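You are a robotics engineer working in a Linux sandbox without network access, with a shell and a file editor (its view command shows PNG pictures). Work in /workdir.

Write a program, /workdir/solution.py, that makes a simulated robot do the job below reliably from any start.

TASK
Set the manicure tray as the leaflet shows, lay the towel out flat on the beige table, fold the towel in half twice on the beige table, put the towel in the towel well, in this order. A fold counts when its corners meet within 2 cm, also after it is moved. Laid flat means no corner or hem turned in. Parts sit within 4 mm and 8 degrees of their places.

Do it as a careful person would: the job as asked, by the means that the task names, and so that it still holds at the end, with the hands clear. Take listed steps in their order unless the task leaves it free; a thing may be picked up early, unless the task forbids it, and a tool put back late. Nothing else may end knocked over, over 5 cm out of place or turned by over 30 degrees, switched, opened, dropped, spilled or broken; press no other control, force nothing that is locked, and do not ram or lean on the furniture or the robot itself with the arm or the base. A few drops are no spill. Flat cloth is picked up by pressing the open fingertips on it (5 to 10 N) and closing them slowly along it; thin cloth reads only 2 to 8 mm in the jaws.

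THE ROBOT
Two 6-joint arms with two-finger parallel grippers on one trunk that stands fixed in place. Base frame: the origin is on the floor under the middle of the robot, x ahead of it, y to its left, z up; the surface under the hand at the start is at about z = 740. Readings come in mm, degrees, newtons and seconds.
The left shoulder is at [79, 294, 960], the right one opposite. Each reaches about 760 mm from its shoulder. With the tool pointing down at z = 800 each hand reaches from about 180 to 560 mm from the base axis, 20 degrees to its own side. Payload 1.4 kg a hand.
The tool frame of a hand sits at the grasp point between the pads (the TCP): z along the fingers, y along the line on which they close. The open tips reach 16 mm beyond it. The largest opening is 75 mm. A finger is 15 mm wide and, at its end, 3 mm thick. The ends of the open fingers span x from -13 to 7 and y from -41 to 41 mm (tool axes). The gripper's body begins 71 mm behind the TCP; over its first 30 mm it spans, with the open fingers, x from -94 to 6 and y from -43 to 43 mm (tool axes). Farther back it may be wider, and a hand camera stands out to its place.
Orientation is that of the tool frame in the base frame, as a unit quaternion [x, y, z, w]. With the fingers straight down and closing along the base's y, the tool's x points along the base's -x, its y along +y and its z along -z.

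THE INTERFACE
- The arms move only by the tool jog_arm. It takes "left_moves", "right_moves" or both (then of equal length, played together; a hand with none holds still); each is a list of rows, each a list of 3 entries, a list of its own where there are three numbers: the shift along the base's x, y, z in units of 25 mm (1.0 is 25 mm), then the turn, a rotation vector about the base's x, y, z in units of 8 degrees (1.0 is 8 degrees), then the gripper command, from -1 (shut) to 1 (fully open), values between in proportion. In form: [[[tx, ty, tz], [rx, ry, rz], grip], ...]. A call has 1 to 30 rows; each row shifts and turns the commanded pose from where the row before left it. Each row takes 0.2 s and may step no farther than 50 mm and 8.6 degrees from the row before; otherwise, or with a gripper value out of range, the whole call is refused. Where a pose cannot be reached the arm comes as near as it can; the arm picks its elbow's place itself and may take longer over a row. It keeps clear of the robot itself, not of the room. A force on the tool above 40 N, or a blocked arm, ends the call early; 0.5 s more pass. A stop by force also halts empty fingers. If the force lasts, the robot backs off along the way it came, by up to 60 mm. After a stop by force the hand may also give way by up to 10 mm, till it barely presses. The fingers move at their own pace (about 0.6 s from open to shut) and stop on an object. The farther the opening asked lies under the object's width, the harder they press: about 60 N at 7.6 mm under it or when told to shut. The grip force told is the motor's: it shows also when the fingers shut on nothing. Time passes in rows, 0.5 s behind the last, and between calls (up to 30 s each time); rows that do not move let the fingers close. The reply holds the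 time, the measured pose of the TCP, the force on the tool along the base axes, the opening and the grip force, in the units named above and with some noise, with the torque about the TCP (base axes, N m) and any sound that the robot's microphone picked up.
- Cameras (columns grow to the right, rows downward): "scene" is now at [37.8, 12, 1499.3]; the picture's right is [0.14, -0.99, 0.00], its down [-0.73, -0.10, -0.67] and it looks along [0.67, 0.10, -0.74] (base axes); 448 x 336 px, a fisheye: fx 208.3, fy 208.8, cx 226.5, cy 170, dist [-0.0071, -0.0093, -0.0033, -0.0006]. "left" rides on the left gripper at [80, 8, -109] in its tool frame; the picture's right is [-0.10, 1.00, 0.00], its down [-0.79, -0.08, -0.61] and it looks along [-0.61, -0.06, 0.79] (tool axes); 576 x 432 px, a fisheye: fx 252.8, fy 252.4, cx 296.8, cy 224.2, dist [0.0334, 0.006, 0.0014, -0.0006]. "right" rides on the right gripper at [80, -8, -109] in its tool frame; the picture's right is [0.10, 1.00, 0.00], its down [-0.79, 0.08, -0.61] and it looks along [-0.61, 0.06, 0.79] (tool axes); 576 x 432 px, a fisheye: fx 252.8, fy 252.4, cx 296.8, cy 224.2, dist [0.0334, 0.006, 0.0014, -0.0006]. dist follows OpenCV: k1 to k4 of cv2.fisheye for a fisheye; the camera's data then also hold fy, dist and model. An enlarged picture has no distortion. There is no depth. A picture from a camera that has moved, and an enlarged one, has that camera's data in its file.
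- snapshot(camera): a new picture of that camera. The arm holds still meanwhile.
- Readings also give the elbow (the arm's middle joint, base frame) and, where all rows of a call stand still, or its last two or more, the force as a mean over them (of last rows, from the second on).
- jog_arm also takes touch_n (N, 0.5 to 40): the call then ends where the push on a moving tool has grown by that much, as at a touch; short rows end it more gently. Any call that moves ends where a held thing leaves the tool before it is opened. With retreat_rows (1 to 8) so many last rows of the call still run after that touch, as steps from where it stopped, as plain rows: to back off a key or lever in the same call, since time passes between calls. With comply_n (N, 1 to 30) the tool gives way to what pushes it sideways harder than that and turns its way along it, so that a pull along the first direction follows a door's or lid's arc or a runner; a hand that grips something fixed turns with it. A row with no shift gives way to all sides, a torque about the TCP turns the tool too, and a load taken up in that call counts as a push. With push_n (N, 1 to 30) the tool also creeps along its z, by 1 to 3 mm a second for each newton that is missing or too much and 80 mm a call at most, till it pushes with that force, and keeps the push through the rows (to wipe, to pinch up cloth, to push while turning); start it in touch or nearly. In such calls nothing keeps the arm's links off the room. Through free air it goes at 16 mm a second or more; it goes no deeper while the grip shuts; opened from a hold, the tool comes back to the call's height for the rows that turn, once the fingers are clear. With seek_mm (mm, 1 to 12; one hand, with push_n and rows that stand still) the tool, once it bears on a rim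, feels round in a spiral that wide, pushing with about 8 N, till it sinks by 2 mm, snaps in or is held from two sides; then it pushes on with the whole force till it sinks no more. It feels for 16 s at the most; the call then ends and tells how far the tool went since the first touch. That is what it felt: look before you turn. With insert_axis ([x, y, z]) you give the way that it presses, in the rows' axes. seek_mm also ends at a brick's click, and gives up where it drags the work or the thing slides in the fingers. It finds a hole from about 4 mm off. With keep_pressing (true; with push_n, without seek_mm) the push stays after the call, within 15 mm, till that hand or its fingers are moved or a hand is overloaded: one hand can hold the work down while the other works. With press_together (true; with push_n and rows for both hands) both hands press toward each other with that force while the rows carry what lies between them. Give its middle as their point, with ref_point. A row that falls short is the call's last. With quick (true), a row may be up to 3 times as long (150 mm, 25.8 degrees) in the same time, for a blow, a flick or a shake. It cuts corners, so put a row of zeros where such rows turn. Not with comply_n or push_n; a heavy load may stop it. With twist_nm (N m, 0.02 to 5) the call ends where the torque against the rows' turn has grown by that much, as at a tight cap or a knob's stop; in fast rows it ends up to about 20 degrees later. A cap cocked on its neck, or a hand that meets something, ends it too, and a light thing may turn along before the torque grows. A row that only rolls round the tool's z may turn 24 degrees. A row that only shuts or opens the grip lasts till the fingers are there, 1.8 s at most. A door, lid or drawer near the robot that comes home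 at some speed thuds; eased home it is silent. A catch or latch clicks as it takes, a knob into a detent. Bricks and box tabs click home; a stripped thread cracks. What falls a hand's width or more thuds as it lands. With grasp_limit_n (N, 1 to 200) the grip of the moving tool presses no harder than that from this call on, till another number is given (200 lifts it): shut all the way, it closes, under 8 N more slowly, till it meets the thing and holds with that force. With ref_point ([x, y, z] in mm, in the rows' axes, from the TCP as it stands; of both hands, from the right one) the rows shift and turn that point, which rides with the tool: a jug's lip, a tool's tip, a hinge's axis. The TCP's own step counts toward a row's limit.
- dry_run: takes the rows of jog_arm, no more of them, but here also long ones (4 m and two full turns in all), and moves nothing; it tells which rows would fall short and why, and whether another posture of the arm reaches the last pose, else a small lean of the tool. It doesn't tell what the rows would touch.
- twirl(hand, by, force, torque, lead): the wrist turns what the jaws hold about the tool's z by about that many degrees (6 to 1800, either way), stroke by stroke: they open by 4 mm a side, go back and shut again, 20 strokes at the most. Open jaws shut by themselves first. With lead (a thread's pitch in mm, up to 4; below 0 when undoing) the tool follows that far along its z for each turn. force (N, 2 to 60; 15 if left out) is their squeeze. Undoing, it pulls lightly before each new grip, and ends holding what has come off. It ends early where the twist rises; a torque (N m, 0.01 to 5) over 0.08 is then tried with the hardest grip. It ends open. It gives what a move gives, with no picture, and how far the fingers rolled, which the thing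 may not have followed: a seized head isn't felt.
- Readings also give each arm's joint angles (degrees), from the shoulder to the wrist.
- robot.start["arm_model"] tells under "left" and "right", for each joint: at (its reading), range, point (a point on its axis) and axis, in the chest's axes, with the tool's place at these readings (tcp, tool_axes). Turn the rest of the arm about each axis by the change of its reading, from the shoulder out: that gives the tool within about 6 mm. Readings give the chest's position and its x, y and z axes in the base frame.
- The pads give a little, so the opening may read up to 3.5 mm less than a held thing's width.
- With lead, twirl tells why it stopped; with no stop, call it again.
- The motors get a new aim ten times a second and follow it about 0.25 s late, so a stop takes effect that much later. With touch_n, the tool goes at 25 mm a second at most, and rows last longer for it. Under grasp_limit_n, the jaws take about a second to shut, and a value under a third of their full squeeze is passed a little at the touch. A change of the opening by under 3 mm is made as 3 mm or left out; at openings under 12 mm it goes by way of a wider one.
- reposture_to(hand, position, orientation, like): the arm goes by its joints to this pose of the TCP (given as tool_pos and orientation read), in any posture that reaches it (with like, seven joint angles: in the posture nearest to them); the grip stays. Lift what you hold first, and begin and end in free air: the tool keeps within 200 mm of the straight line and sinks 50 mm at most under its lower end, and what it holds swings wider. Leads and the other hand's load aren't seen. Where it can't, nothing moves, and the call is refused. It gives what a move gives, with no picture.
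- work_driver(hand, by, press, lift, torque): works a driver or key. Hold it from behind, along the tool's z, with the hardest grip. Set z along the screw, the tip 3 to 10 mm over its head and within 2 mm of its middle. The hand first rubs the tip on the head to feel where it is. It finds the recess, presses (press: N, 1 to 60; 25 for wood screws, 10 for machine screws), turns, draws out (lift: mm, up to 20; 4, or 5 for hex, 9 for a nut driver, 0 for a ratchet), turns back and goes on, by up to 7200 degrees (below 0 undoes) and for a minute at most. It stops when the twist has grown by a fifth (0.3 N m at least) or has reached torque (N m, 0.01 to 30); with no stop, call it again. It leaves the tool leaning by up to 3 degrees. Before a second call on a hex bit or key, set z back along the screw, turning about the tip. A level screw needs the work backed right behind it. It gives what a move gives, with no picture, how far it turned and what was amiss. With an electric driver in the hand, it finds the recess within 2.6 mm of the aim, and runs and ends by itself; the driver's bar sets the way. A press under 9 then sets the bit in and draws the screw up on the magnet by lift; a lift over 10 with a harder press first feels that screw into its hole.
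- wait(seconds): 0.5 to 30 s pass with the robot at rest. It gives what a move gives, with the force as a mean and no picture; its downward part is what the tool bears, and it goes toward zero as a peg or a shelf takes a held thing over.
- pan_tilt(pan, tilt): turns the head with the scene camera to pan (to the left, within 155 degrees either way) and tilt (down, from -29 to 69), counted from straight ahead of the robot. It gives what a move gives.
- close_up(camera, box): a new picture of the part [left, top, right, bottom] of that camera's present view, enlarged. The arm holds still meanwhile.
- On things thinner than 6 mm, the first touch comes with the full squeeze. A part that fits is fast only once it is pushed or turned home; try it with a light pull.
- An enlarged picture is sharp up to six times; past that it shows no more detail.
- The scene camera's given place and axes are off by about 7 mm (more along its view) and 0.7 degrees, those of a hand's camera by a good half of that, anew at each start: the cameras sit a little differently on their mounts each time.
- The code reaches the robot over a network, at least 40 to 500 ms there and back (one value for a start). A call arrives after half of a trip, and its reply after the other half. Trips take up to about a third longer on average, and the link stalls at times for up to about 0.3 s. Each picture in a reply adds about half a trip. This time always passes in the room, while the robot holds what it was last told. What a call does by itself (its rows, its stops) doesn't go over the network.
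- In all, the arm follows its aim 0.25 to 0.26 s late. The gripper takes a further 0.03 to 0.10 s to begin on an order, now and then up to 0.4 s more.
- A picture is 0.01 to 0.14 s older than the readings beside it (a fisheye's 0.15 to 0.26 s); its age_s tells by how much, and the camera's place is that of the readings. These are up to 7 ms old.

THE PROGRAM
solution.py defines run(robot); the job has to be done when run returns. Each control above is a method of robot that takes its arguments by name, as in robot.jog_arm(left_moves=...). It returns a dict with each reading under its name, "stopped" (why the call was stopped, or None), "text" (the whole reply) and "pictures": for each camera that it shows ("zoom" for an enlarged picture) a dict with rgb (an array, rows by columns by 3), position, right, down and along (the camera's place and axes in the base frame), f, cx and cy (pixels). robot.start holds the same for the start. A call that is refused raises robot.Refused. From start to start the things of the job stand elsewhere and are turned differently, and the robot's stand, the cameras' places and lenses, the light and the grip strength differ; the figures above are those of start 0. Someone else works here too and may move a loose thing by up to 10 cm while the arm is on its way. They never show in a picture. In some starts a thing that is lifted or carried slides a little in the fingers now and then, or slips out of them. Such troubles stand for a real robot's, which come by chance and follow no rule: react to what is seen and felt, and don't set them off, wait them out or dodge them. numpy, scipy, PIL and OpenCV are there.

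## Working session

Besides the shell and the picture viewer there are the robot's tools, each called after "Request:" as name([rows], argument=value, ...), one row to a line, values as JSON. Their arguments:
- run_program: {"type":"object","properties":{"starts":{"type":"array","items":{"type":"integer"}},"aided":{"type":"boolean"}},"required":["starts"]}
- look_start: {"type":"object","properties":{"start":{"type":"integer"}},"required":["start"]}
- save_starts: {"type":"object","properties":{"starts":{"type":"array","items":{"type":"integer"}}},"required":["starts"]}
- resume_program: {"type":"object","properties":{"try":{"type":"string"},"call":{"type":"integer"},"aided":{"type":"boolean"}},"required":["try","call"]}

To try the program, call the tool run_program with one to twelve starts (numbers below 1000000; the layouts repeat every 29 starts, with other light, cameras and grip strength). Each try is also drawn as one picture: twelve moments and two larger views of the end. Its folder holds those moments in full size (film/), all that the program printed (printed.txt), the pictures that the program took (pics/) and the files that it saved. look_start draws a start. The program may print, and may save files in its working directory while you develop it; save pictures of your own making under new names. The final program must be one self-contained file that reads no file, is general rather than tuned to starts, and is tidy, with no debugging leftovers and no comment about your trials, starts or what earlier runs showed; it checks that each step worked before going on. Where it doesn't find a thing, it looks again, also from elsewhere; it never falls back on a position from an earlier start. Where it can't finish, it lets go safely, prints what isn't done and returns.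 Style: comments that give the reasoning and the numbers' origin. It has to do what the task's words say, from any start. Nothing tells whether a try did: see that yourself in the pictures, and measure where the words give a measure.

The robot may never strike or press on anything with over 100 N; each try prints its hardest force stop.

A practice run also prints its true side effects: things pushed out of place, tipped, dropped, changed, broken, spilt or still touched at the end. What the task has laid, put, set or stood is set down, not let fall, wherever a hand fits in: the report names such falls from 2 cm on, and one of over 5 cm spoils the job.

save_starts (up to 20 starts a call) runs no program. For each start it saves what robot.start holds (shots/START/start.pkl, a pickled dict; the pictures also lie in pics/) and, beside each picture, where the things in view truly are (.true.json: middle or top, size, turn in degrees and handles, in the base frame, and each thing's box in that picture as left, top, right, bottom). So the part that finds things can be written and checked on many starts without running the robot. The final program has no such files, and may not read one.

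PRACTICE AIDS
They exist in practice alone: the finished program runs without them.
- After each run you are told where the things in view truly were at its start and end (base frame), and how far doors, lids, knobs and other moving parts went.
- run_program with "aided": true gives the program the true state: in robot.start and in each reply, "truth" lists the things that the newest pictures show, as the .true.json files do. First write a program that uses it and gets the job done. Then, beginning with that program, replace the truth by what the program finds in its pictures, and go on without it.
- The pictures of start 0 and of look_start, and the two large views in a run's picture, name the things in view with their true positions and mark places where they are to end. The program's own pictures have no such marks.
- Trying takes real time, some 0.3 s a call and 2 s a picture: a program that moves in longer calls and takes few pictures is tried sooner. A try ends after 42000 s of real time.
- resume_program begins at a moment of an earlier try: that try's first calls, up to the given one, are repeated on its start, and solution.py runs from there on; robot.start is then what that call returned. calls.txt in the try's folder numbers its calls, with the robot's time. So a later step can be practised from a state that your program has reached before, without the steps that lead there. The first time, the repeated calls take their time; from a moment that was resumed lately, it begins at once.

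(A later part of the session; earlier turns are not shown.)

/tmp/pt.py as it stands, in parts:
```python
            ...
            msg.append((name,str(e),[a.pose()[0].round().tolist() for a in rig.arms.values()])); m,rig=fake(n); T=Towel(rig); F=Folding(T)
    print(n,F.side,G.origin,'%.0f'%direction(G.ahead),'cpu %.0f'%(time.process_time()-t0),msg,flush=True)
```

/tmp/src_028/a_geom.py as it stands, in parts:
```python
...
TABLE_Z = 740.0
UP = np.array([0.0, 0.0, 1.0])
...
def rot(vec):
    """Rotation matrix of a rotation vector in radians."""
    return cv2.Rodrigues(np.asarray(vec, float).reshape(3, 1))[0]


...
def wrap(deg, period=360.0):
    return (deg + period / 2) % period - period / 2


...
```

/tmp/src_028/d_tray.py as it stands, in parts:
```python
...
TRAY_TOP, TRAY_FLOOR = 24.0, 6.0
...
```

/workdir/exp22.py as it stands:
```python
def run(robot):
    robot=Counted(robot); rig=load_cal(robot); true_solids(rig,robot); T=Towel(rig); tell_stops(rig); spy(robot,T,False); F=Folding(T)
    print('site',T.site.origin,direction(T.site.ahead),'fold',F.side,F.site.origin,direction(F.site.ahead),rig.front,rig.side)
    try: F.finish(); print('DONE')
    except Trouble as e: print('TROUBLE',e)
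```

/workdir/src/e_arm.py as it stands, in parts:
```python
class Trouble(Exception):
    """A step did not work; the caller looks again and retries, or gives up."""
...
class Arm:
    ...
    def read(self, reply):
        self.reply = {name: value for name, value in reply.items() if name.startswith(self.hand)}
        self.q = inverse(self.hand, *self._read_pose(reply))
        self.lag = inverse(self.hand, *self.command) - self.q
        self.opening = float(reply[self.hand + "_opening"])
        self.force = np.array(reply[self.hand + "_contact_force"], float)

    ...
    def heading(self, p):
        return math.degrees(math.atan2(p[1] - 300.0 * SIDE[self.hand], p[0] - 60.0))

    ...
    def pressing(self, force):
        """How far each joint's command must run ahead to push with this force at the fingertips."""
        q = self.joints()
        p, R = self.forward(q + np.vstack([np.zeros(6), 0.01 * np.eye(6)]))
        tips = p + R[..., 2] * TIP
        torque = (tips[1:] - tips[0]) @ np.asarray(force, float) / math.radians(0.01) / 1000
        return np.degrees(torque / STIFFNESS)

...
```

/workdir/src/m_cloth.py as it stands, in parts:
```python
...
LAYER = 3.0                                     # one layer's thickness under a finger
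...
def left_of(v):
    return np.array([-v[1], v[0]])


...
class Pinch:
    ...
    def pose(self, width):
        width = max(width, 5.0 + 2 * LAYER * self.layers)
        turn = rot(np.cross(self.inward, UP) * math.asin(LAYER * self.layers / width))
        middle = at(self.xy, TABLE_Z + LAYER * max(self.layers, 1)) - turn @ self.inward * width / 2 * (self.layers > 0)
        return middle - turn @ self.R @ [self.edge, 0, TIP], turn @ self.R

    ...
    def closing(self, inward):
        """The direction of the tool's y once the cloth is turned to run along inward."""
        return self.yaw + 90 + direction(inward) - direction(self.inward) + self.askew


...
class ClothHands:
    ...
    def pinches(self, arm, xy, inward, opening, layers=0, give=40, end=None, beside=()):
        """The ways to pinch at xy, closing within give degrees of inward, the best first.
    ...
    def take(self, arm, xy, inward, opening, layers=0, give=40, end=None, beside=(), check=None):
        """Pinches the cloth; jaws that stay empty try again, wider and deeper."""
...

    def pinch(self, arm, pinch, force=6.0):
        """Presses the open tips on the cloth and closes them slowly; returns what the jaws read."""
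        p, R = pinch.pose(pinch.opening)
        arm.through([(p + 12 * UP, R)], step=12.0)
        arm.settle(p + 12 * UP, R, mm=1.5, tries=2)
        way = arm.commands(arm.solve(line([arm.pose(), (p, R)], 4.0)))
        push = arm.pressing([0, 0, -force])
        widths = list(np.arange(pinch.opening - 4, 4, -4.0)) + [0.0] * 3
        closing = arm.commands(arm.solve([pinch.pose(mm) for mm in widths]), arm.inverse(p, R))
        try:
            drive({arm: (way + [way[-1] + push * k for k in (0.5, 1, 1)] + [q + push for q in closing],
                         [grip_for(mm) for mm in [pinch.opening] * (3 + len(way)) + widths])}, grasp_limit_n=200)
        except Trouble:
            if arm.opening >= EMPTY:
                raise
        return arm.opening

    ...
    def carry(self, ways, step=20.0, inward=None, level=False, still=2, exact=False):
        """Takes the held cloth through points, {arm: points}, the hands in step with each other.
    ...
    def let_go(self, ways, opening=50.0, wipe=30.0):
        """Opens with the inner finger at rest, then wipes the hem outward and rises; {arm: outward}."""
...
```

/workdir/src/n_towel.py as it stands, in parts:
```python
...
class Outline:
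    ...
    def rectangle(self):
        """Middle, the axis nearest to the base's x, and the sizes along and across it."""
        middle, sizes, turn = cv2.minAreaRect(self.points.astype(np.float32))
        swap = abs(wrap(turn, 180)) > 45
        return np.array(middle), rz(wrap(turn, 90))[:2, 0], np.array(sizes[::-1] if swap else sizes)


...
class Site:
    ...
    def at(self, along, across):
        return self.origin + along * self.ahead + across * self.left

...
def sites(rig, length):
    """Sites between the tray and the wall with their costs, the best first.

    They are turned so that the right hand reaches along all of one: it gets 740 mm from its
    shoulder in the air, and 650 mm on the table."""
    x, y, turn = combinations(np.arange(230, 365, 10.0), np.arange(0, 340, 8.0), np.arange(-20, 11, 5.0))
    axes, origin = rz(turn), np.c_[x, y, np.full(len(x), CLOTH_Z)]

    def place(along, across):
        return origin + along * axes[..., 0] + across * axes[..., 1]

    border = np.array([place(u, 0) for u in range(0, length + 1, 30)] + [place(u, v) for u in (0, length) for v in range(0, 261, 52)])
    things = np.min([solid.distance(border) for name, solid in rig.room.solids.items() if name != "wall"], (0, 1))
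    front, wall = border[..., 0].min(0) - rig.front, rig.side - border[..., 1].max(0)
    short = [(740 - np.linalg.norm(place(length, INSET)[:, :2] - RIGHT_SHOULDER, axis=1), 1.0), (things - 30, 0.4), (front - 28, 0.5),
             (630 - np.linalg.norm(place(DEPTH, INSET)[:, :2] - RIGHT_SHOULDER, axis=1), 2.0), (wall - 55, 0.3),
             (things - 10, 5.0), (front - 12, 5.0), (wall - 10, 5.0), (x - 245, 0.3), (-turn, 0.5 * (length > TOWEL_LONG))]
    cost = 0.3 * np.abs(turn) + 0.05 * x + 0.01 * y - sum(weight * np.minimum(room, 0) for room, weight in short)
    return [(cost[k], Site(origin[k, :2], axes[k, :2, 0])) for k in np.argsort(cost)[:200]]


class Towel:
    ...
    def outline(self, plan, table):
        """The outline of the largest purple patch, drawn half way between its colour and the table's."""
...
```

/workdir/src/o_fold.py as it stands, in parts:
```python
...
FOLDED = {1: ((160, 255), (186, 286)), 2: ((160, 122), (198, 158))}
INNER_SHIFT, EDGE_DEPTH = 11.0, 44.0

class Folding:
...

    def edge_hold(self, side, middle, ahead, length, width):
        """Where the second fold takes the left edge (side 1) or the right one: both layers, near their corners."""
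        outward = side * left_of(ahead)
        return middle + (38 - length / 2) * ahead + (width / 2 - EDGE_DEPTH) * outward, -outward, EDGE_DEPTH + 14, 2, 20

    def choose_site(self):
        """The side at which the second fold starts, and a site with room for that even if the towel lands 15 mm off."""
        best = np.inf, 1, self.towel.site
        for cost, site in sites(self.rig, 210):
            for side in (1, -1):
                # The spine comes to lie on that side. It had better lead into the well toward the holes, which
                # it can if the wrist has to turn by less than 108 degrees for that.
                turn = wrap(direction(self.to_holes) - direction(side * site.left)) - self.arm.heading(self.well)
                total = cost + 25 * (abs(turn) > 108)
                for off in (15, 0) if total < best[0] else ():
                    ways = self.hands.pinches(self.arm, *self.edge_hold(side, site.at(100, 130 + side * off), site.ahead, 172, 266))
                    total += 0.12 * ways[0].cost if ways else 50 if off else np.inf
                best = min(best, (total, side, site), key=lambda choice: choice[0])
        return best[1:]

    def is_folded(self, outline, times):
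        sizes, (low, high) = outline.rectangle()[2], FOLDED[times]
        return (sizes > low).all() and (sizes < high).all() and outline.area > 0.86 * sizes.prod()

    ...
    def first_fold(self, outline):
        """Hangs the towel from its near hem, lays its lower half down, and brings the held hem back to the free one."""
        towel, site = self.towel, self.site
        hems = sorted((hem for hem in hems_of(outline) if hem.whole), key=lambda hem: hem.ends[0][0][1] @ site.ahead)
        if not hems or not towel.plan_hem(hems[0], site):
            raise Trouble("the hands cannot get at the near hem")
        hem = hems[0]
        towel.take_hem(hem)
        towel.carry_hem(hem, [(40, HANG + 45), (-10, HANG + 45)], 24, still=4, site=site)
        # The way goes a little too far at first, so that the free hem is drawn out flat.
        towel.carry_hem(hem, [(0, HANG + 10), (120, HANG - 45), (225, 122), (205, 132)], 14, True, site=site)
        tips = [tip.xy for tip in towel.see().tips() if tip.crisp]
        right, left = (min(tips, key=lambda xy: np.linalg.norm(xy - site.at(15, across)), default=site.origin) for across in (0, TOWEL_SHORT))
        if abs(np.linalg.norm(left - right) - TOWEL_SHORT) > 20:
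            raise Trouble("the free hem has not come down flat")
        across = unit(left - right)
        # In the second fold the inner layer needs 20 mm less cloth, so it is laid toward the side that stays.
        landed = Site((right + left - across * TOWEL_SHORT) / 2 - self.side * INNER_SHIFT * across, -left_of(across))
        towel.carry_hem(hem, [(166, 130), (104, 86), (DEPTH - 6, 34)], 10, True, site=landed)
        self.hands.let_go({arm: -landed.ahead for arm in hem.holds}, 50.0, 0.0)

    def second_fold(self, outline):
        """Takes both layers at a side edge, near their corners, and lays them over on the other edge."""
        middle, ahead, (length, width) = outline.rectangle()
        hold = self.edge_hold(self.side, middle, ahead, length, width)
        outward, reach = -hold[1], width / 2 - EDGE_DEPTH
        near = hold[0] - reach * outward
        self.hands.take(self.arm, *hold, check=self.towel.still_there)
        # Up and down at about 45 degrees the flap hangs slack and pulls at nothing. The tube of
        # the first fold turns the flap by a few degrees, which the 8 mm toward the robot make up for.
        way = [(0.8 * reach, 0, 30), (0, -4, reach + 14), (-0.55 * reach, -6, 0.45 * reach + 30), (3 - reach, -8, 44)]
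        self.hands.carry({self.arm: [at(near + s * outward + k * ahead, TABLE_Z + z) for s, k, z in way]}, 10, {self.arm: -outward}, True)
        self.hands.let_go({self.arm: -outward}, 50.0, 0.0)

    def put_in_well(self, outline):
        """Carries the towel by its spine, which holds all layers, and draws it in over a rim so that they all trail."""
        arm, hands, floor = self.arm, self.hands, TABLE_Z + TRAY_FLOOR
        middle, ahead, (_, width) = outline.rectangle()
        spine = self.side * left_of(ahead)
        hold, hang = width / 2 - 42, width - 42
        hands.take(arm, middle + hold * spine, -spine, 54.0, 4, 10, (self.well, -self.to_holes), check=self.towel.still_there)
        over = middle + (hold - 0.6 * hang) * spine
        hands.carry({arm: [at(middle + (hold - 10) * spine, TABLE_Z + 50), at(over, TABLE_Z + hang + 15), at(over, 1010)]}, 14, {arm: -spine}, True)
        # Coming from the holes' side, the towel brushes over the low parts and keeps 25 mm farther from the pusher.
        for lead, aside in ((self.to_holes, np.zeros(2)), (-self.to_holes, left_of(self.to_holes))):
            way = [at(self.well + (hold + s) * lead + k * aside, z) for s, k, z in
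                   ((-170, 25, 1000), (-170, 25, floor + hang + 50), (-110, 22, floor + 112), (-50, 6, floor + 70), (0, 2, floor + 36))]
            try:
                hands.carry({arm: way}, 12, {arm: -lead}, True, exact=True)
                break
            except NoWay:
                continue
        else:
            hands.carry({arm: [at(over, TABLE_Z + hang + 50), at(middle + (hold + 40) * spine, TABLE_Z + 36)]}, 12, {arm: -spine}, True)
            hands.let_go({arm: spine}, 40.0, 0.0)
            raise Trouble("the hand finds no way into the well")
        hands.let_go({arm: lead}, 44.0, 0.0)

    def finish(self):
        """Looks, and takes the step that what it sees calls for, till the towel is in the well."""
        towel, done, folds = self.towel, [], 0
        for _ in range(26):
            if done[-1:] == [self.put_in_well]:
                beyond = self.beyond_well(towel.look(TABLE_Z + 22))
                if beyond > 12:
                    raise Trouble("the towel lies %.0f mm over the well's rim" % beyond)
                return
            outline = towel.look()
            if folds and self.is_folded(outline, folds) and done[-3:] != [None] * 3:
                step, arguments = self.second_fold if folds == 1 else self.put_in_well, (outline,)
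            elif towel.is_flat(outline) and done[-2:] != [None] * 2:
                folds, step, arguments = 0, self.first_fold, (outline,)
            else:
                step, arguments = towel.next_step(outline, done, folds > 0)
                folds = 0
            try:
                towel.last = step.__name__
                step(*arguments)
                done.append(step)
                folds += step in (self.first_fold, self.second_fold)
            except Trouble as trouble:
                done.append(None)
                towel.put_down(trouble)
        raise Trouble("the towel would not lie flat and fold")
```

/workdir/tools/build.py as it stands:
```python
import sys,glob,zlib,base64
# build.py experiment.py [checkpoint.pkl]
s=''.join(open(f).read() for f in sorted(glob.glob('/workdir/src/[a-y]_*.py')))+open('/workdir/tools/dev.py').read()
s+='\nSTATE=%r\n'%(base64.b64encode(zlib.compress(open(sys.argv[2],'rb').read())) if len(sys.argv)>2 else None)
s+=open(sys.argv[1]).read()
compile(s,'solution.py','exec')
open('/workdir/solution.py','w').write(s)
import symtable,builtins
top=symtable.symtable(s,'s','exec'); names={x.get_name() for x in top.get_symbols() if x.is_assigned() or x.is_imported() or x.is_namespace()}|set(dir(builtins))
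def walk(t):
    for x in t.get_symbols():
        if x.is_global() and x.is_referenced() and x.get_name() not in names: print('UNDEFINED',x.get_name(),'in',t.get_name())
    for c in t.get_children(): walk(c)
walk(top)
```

View /workdir/v/m.png

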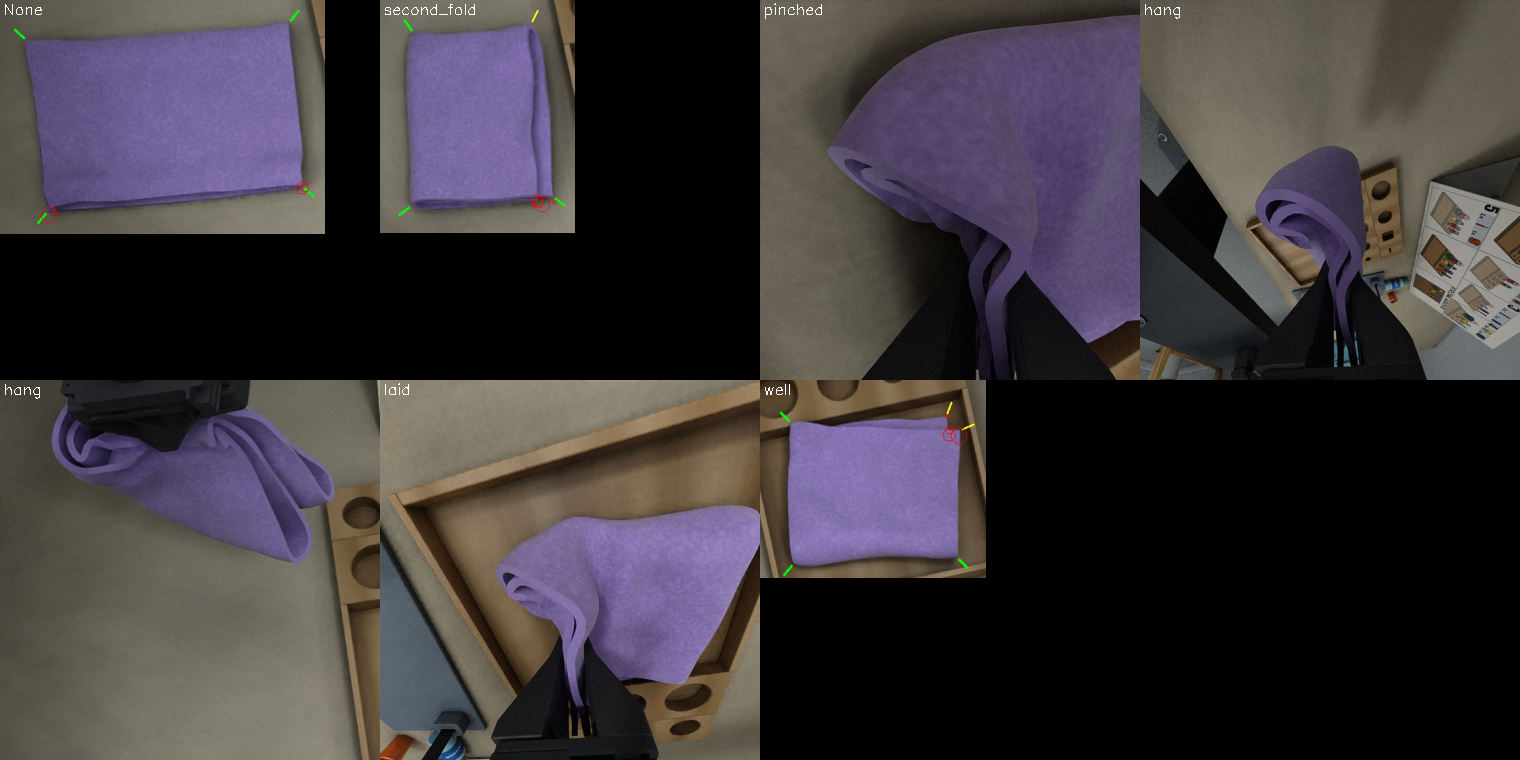

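```bash
cd /workdir && python - <<'E'
s=open('src/m_cloth.py').read()
s=s.replace("""        width = max(width, 5.0 + 2 * LAYER * self.layers)
        turn = rot(np.cross(self.inward, UP) * math.asin(LAYER * self.layers / width))
""","""        # The hand leans so that both fingers bear, till the cloth has buckled up between them.
        width = max(width, 5.0 + 2 * LAYER * self.layers)
        turn = rot(np.cross(self.inward, UP) * math.asin(LAYER * self.layers / max(width, 0.6 * self.opening)))
""")
s=s.replace("""    def pinch(self, arm, pinch, force=6.0):""","""    def pinch(self, arm, pinch):""").replace("push = arm.pressing([0, 0, -force])","push = arm.pressing([0, 0, -max(6.0, 3.5 + pinch.layers)])")
open('src/m_cloth.py','w').write(s)
s=open('src/n_towel.py').read()
s=s.replace("(wall - 55, 0.3),","(wall - 50, np.where(x < rig.front + 215, 1.0, 0.3)),")
open('src/n_towel.py','w').write(s)
s=open('src/o_fold.py').read()
a=s.index("    def edge_hold"); b=s.index("    def is_folded")
s=s[:a]+'''    def edge_hold(self, side, middle, ahead, length, width):
        """Where the second fold takes the left edge (side 1) or the right one: both layers, near its middle."""
        outward = side * left_of(ahead)
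        return middle + (70 - length / 2) * ahead + (width / 2 - EDGE_DEPTH) * outward, -outward, EDGE_DEPTH + 14, 2, 10

    def choose_site(self):
        """The side at which the second fold starts, and a site with room for that even if the towel lands 12 mm off."""
        best = np.inf, 1, self.towel.site
        for cost, site in sites(self.rig, 210):
            for side in (1, -1):
                total = cost
                for off in (12, 0):
                    ways = total < best[0] and self.hands.pinches(self.arm, *self.edge_hold(side, site.at(100, 130 + side * off), site.ahead, 172, 266))
                    total += 0.12 * ways[0].cost if ways else 50 if off else np.inf
                best = min(best, (total, side, site), key=lambda choice: choice[0])
        return best[1:]

'''+s[b:]
s=s.replace("self.side * INNER_SHIFT * across,","(self.side * INNER_SHIFT + 6) * across,").replace("INNER_SHIFT, EDGE_DEPTH = 11.0","INNER_SHIFT, EDGE_DEPTH = 10.0")
a=s.index("        # Up and down at about 45"); b=s.index("        self.hands.carry({self.arm: [at(near + s")
s=s[:a]+'''        # Up and down at about 45 degrees the flap hangs slack and pulls at nothing.
        way = [(0.8 * reach, 0, 30), (0, 2, reach + 14), (3 - 0.55 * reach, 3, 0.45 * reach + 30), (9 - reach, 4, 44)]
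'''+s[b:]
a=s.index("    def put_in_well"); b=s.index("    def finish")
s=s[:a]+'''    def put_in_well(self, outline):
        """Carries the towel by its four hems, which keeps them in place, and draws it in over a rim so that it trails."""
        arm, hands, floor = self.arm, self.hands, TABLE_Z + TRAY_FLOOR
        middle, ahead, (length, _) = outline.rectangle()
        hold, hang, lengthwise = length / 2 - 58, length - 58, left_of(self.to_holes)
        pinch = hands.take(arm, middle - hold * ahead, ahead, 73.0, 4.7, 10, check=self.towel.still_there)
        over = middle + (0.6 * hang - hold) * ahead
        hands.carry({arm: [at(middle + (10 - hold) * ahead, TABLE_Z + 50), at(over, TABLE_Z + hang + 15), at(over, 1000)]}, 14, {arm: ahead}, True)
        for lead in sorted((lengthwise, -lengthwise), key=lambda way: abs(wrap(pinch.closing(-way) - 90 - arm.heading(self.well)))):
            way = [at(self.well + (hold + s) * lead, z) for s, z in
                   ((-200, 1000), (-200, floor + hang + 50), (-130, floor + 125), (-55, floor + 72), (0, floor + 36))]
            try:
                hands.carry({arm: way}, 12, {arm: -lead}, True, exact=True)
                return hands.let_go({arm: lead}, 50.0, 0.0)
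            except NoWay:
                continue
        hands.carry({arm: [at(over, TABLE_Z + hang + 50), at(middle - (hold + 20) * ahead, TABLE_Z + 36)]}, 12, {arm: ahead}, True)
        hands.let_go({arm: -ahead}, 50.0, 0.0)
        raise Trouble("the hand finds no way into the well")

'''+s[b:]
open('src/o_fold.py','w').write(s)
E
./b.sh exp22.py; sed -i "s/print(n,F.side,G.origin,/print(n,F.side,G.origin,'wall %.0f tray %.0f'%(rig.side-G.at(60,263)[1],min(s.distance(at(G.at(u,-3),744)) for u in (0,90,180) for s in rig.room.solids.values())),/" /tmp/pt.py; (python /tmp/pt.py `seq 0 14` > /tmp/o1 2>&1 & python /tmp/pt.py `seq 15 28` > /tmp/o2 2>&1; wait); cat /tmp/o1 /tmp/o2 | sed "s/'turn_over 196 ..', 'lay_toward'/ok/"
```

```text
0 -1 [250. 200.] wall 62 tray 66 0 cpu 25 [ok]
1 -1 [250. 136.] wall 76 tray 65 0 cpu 24 [ok]
2 1 [350. 112.] wall 56 tray 7 -5 cpu 23 ['shift', 'lay_toward']
3 -1 [300. 136.] wall 76 tray 61 0 cpu 24 [ok]
4 -1 [250. 216.] wall 46 tray 51 0 cpu 19 ['turn_over 196 73', ('heap', 'the right hand cannot get at the cloth', [[456.0, 276.0, 739.0], [263.0, -300.0, 1245.0]]), 'lay_toward']
5 -1 [240. 128.] wall 34 tray 21 0 cpu 29 [ok]
6 -1 [250. 208.] wall 54 tray 56 0 cpu 31 [ok, ('f1', 'no clear way to carry the cloth', [[273.0, 437.0, 818.0], [259.0, 174.0, 787.0]])]
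7 -1 [250. 232.] wall 30 tray 21 0 cpu 18 ['shift', 'lay_toward']
8 -1 [250.  88.] wall 74 tray 64 0 cpu 30 [ok]
9 -1 [300. 184.] wall 28 tray 31 0 cpu 22 [ok]
10 -1 [250.  88.] wall 74 tray 53 0 cpu 25 [ok]
11 1 [360. 216.] wall 60 tray 11 -10 cpu 22 [ok]
12 -1 [260. 168.] wall 44 tray 32 0 cpu 32 [ok]
13 -1 [300. 120.] wall 42 tray 49 0 cpu 24 [ok]
14 1 [340. 160.] wall 58 tray 14 -5 cpu 19 ['shift', 'lay_toward']
15 -1 [300. 160.] wall 52 tray 59 0 cpu 31 [ok]
16 -1 [250. 168.] wall 94 tray 50 0 cpu 26 [ok]
17 -1 [300. 192.] wall 70 tray 65 0 cpu 22 [ok]
18 -1 [270. 112.] wall 50 tray 49 0 cpu 26 [ok]
19 1 [250. 136.] wall 126 tray 33 0 cpu 23 [ok]
20 1 [250.  64.] wall 148 tray 27 0 cpu 27 [ok]
21 -1 [230. 256.] wall 12 tray 11 -5 cpu 24 [ok]
22 -1 [250. 176.] wall 86 tray 53 0 cpu 33 [ok]
23 1 [250.  40.] wall 122 tray 33 0 cpu 26 [ok]
24 -1 [250. 184.] wall 78 tray 70 0 cpu 24 [ok]
25 -1 [290. 168.] wall 44 tray 19 0 cpu 27 [ok]
26 -1 [250. 168.] wall 94 tray 55 0 cpu 28 [ok]
27 -1 [290. 272.] wall 40 tray 18 0 cpu 17 ['shift', 'lay_toward']
28 -1 [250. 136.] wall 76 tray 56 0 cpu 26 [ok]
```

```bash
cd /workdir && ls && wc -l src/* && cat b.sh && cat exp22.py
```

```text
b.sh
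e.sh
exp1.py
exp10.py
exp11.py
exp12.py
exp13.py
exp14.py
exp15.py
exp16.py
exp17.py
exp18.py
exp19.py
exp2.py
exp20.py
exp21.py
exp22.py
exp3.py
exp4.py
exp5.py
exp6.py
exp7.py
exp8.py
exp9.py
last.sh
lib21.py
pics
runs
s.sh
shots
solution.py
src
st.sh
start0
tools
v
  112 src/a_geom.py
   49 src/b_cam.py
   61 src/c_edges.py
  127 src/d_tray.py
  279 src/e_arm.py
  191 src/f_room.py
  247 src/g_rig.py
  263 src/m_cloth.py
  325 src/n_towel.py
  124 src/o_fold.py
 1778 total
#!/bin/bash
cd /workdir; python - > /tmp/cals.py <<'E'
import glob,pickle,numpy as np
L=lambda x: x.tolist() if isinstance(x,np.ndarray) else [L(y) for y in x] if isinstance(x,(list,tuple)) else x
d={f.split('start')[1].split('/')[0]:L(pickle.load(open(f,'rb'))) for f in sorted(glob.glob('runs/*/cal.pkl'))}
print('CALS=%r'%list(d.values()))
E
cat /tmp/cals.py tools/devcloth.py $1 > /tmp/e.py; python tools/build.py /tmp/e.py $2
def run(robot):
    robot=Counted(robot); rig=load_cal(robot); true_solids(rig,robot); T=Towel(rig); tell_stops(rig); spy(robot,T,False); F=Folding(T)
    print('site',T.site.origin,direction(T.site.ahead),'fold',F.side,F.site.origin,direction(F.site.ahead),rig.front,rig.side)
    try: F.finish(); print('DONE')
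    except Trouble as e: print('TROUBLE',e)
```

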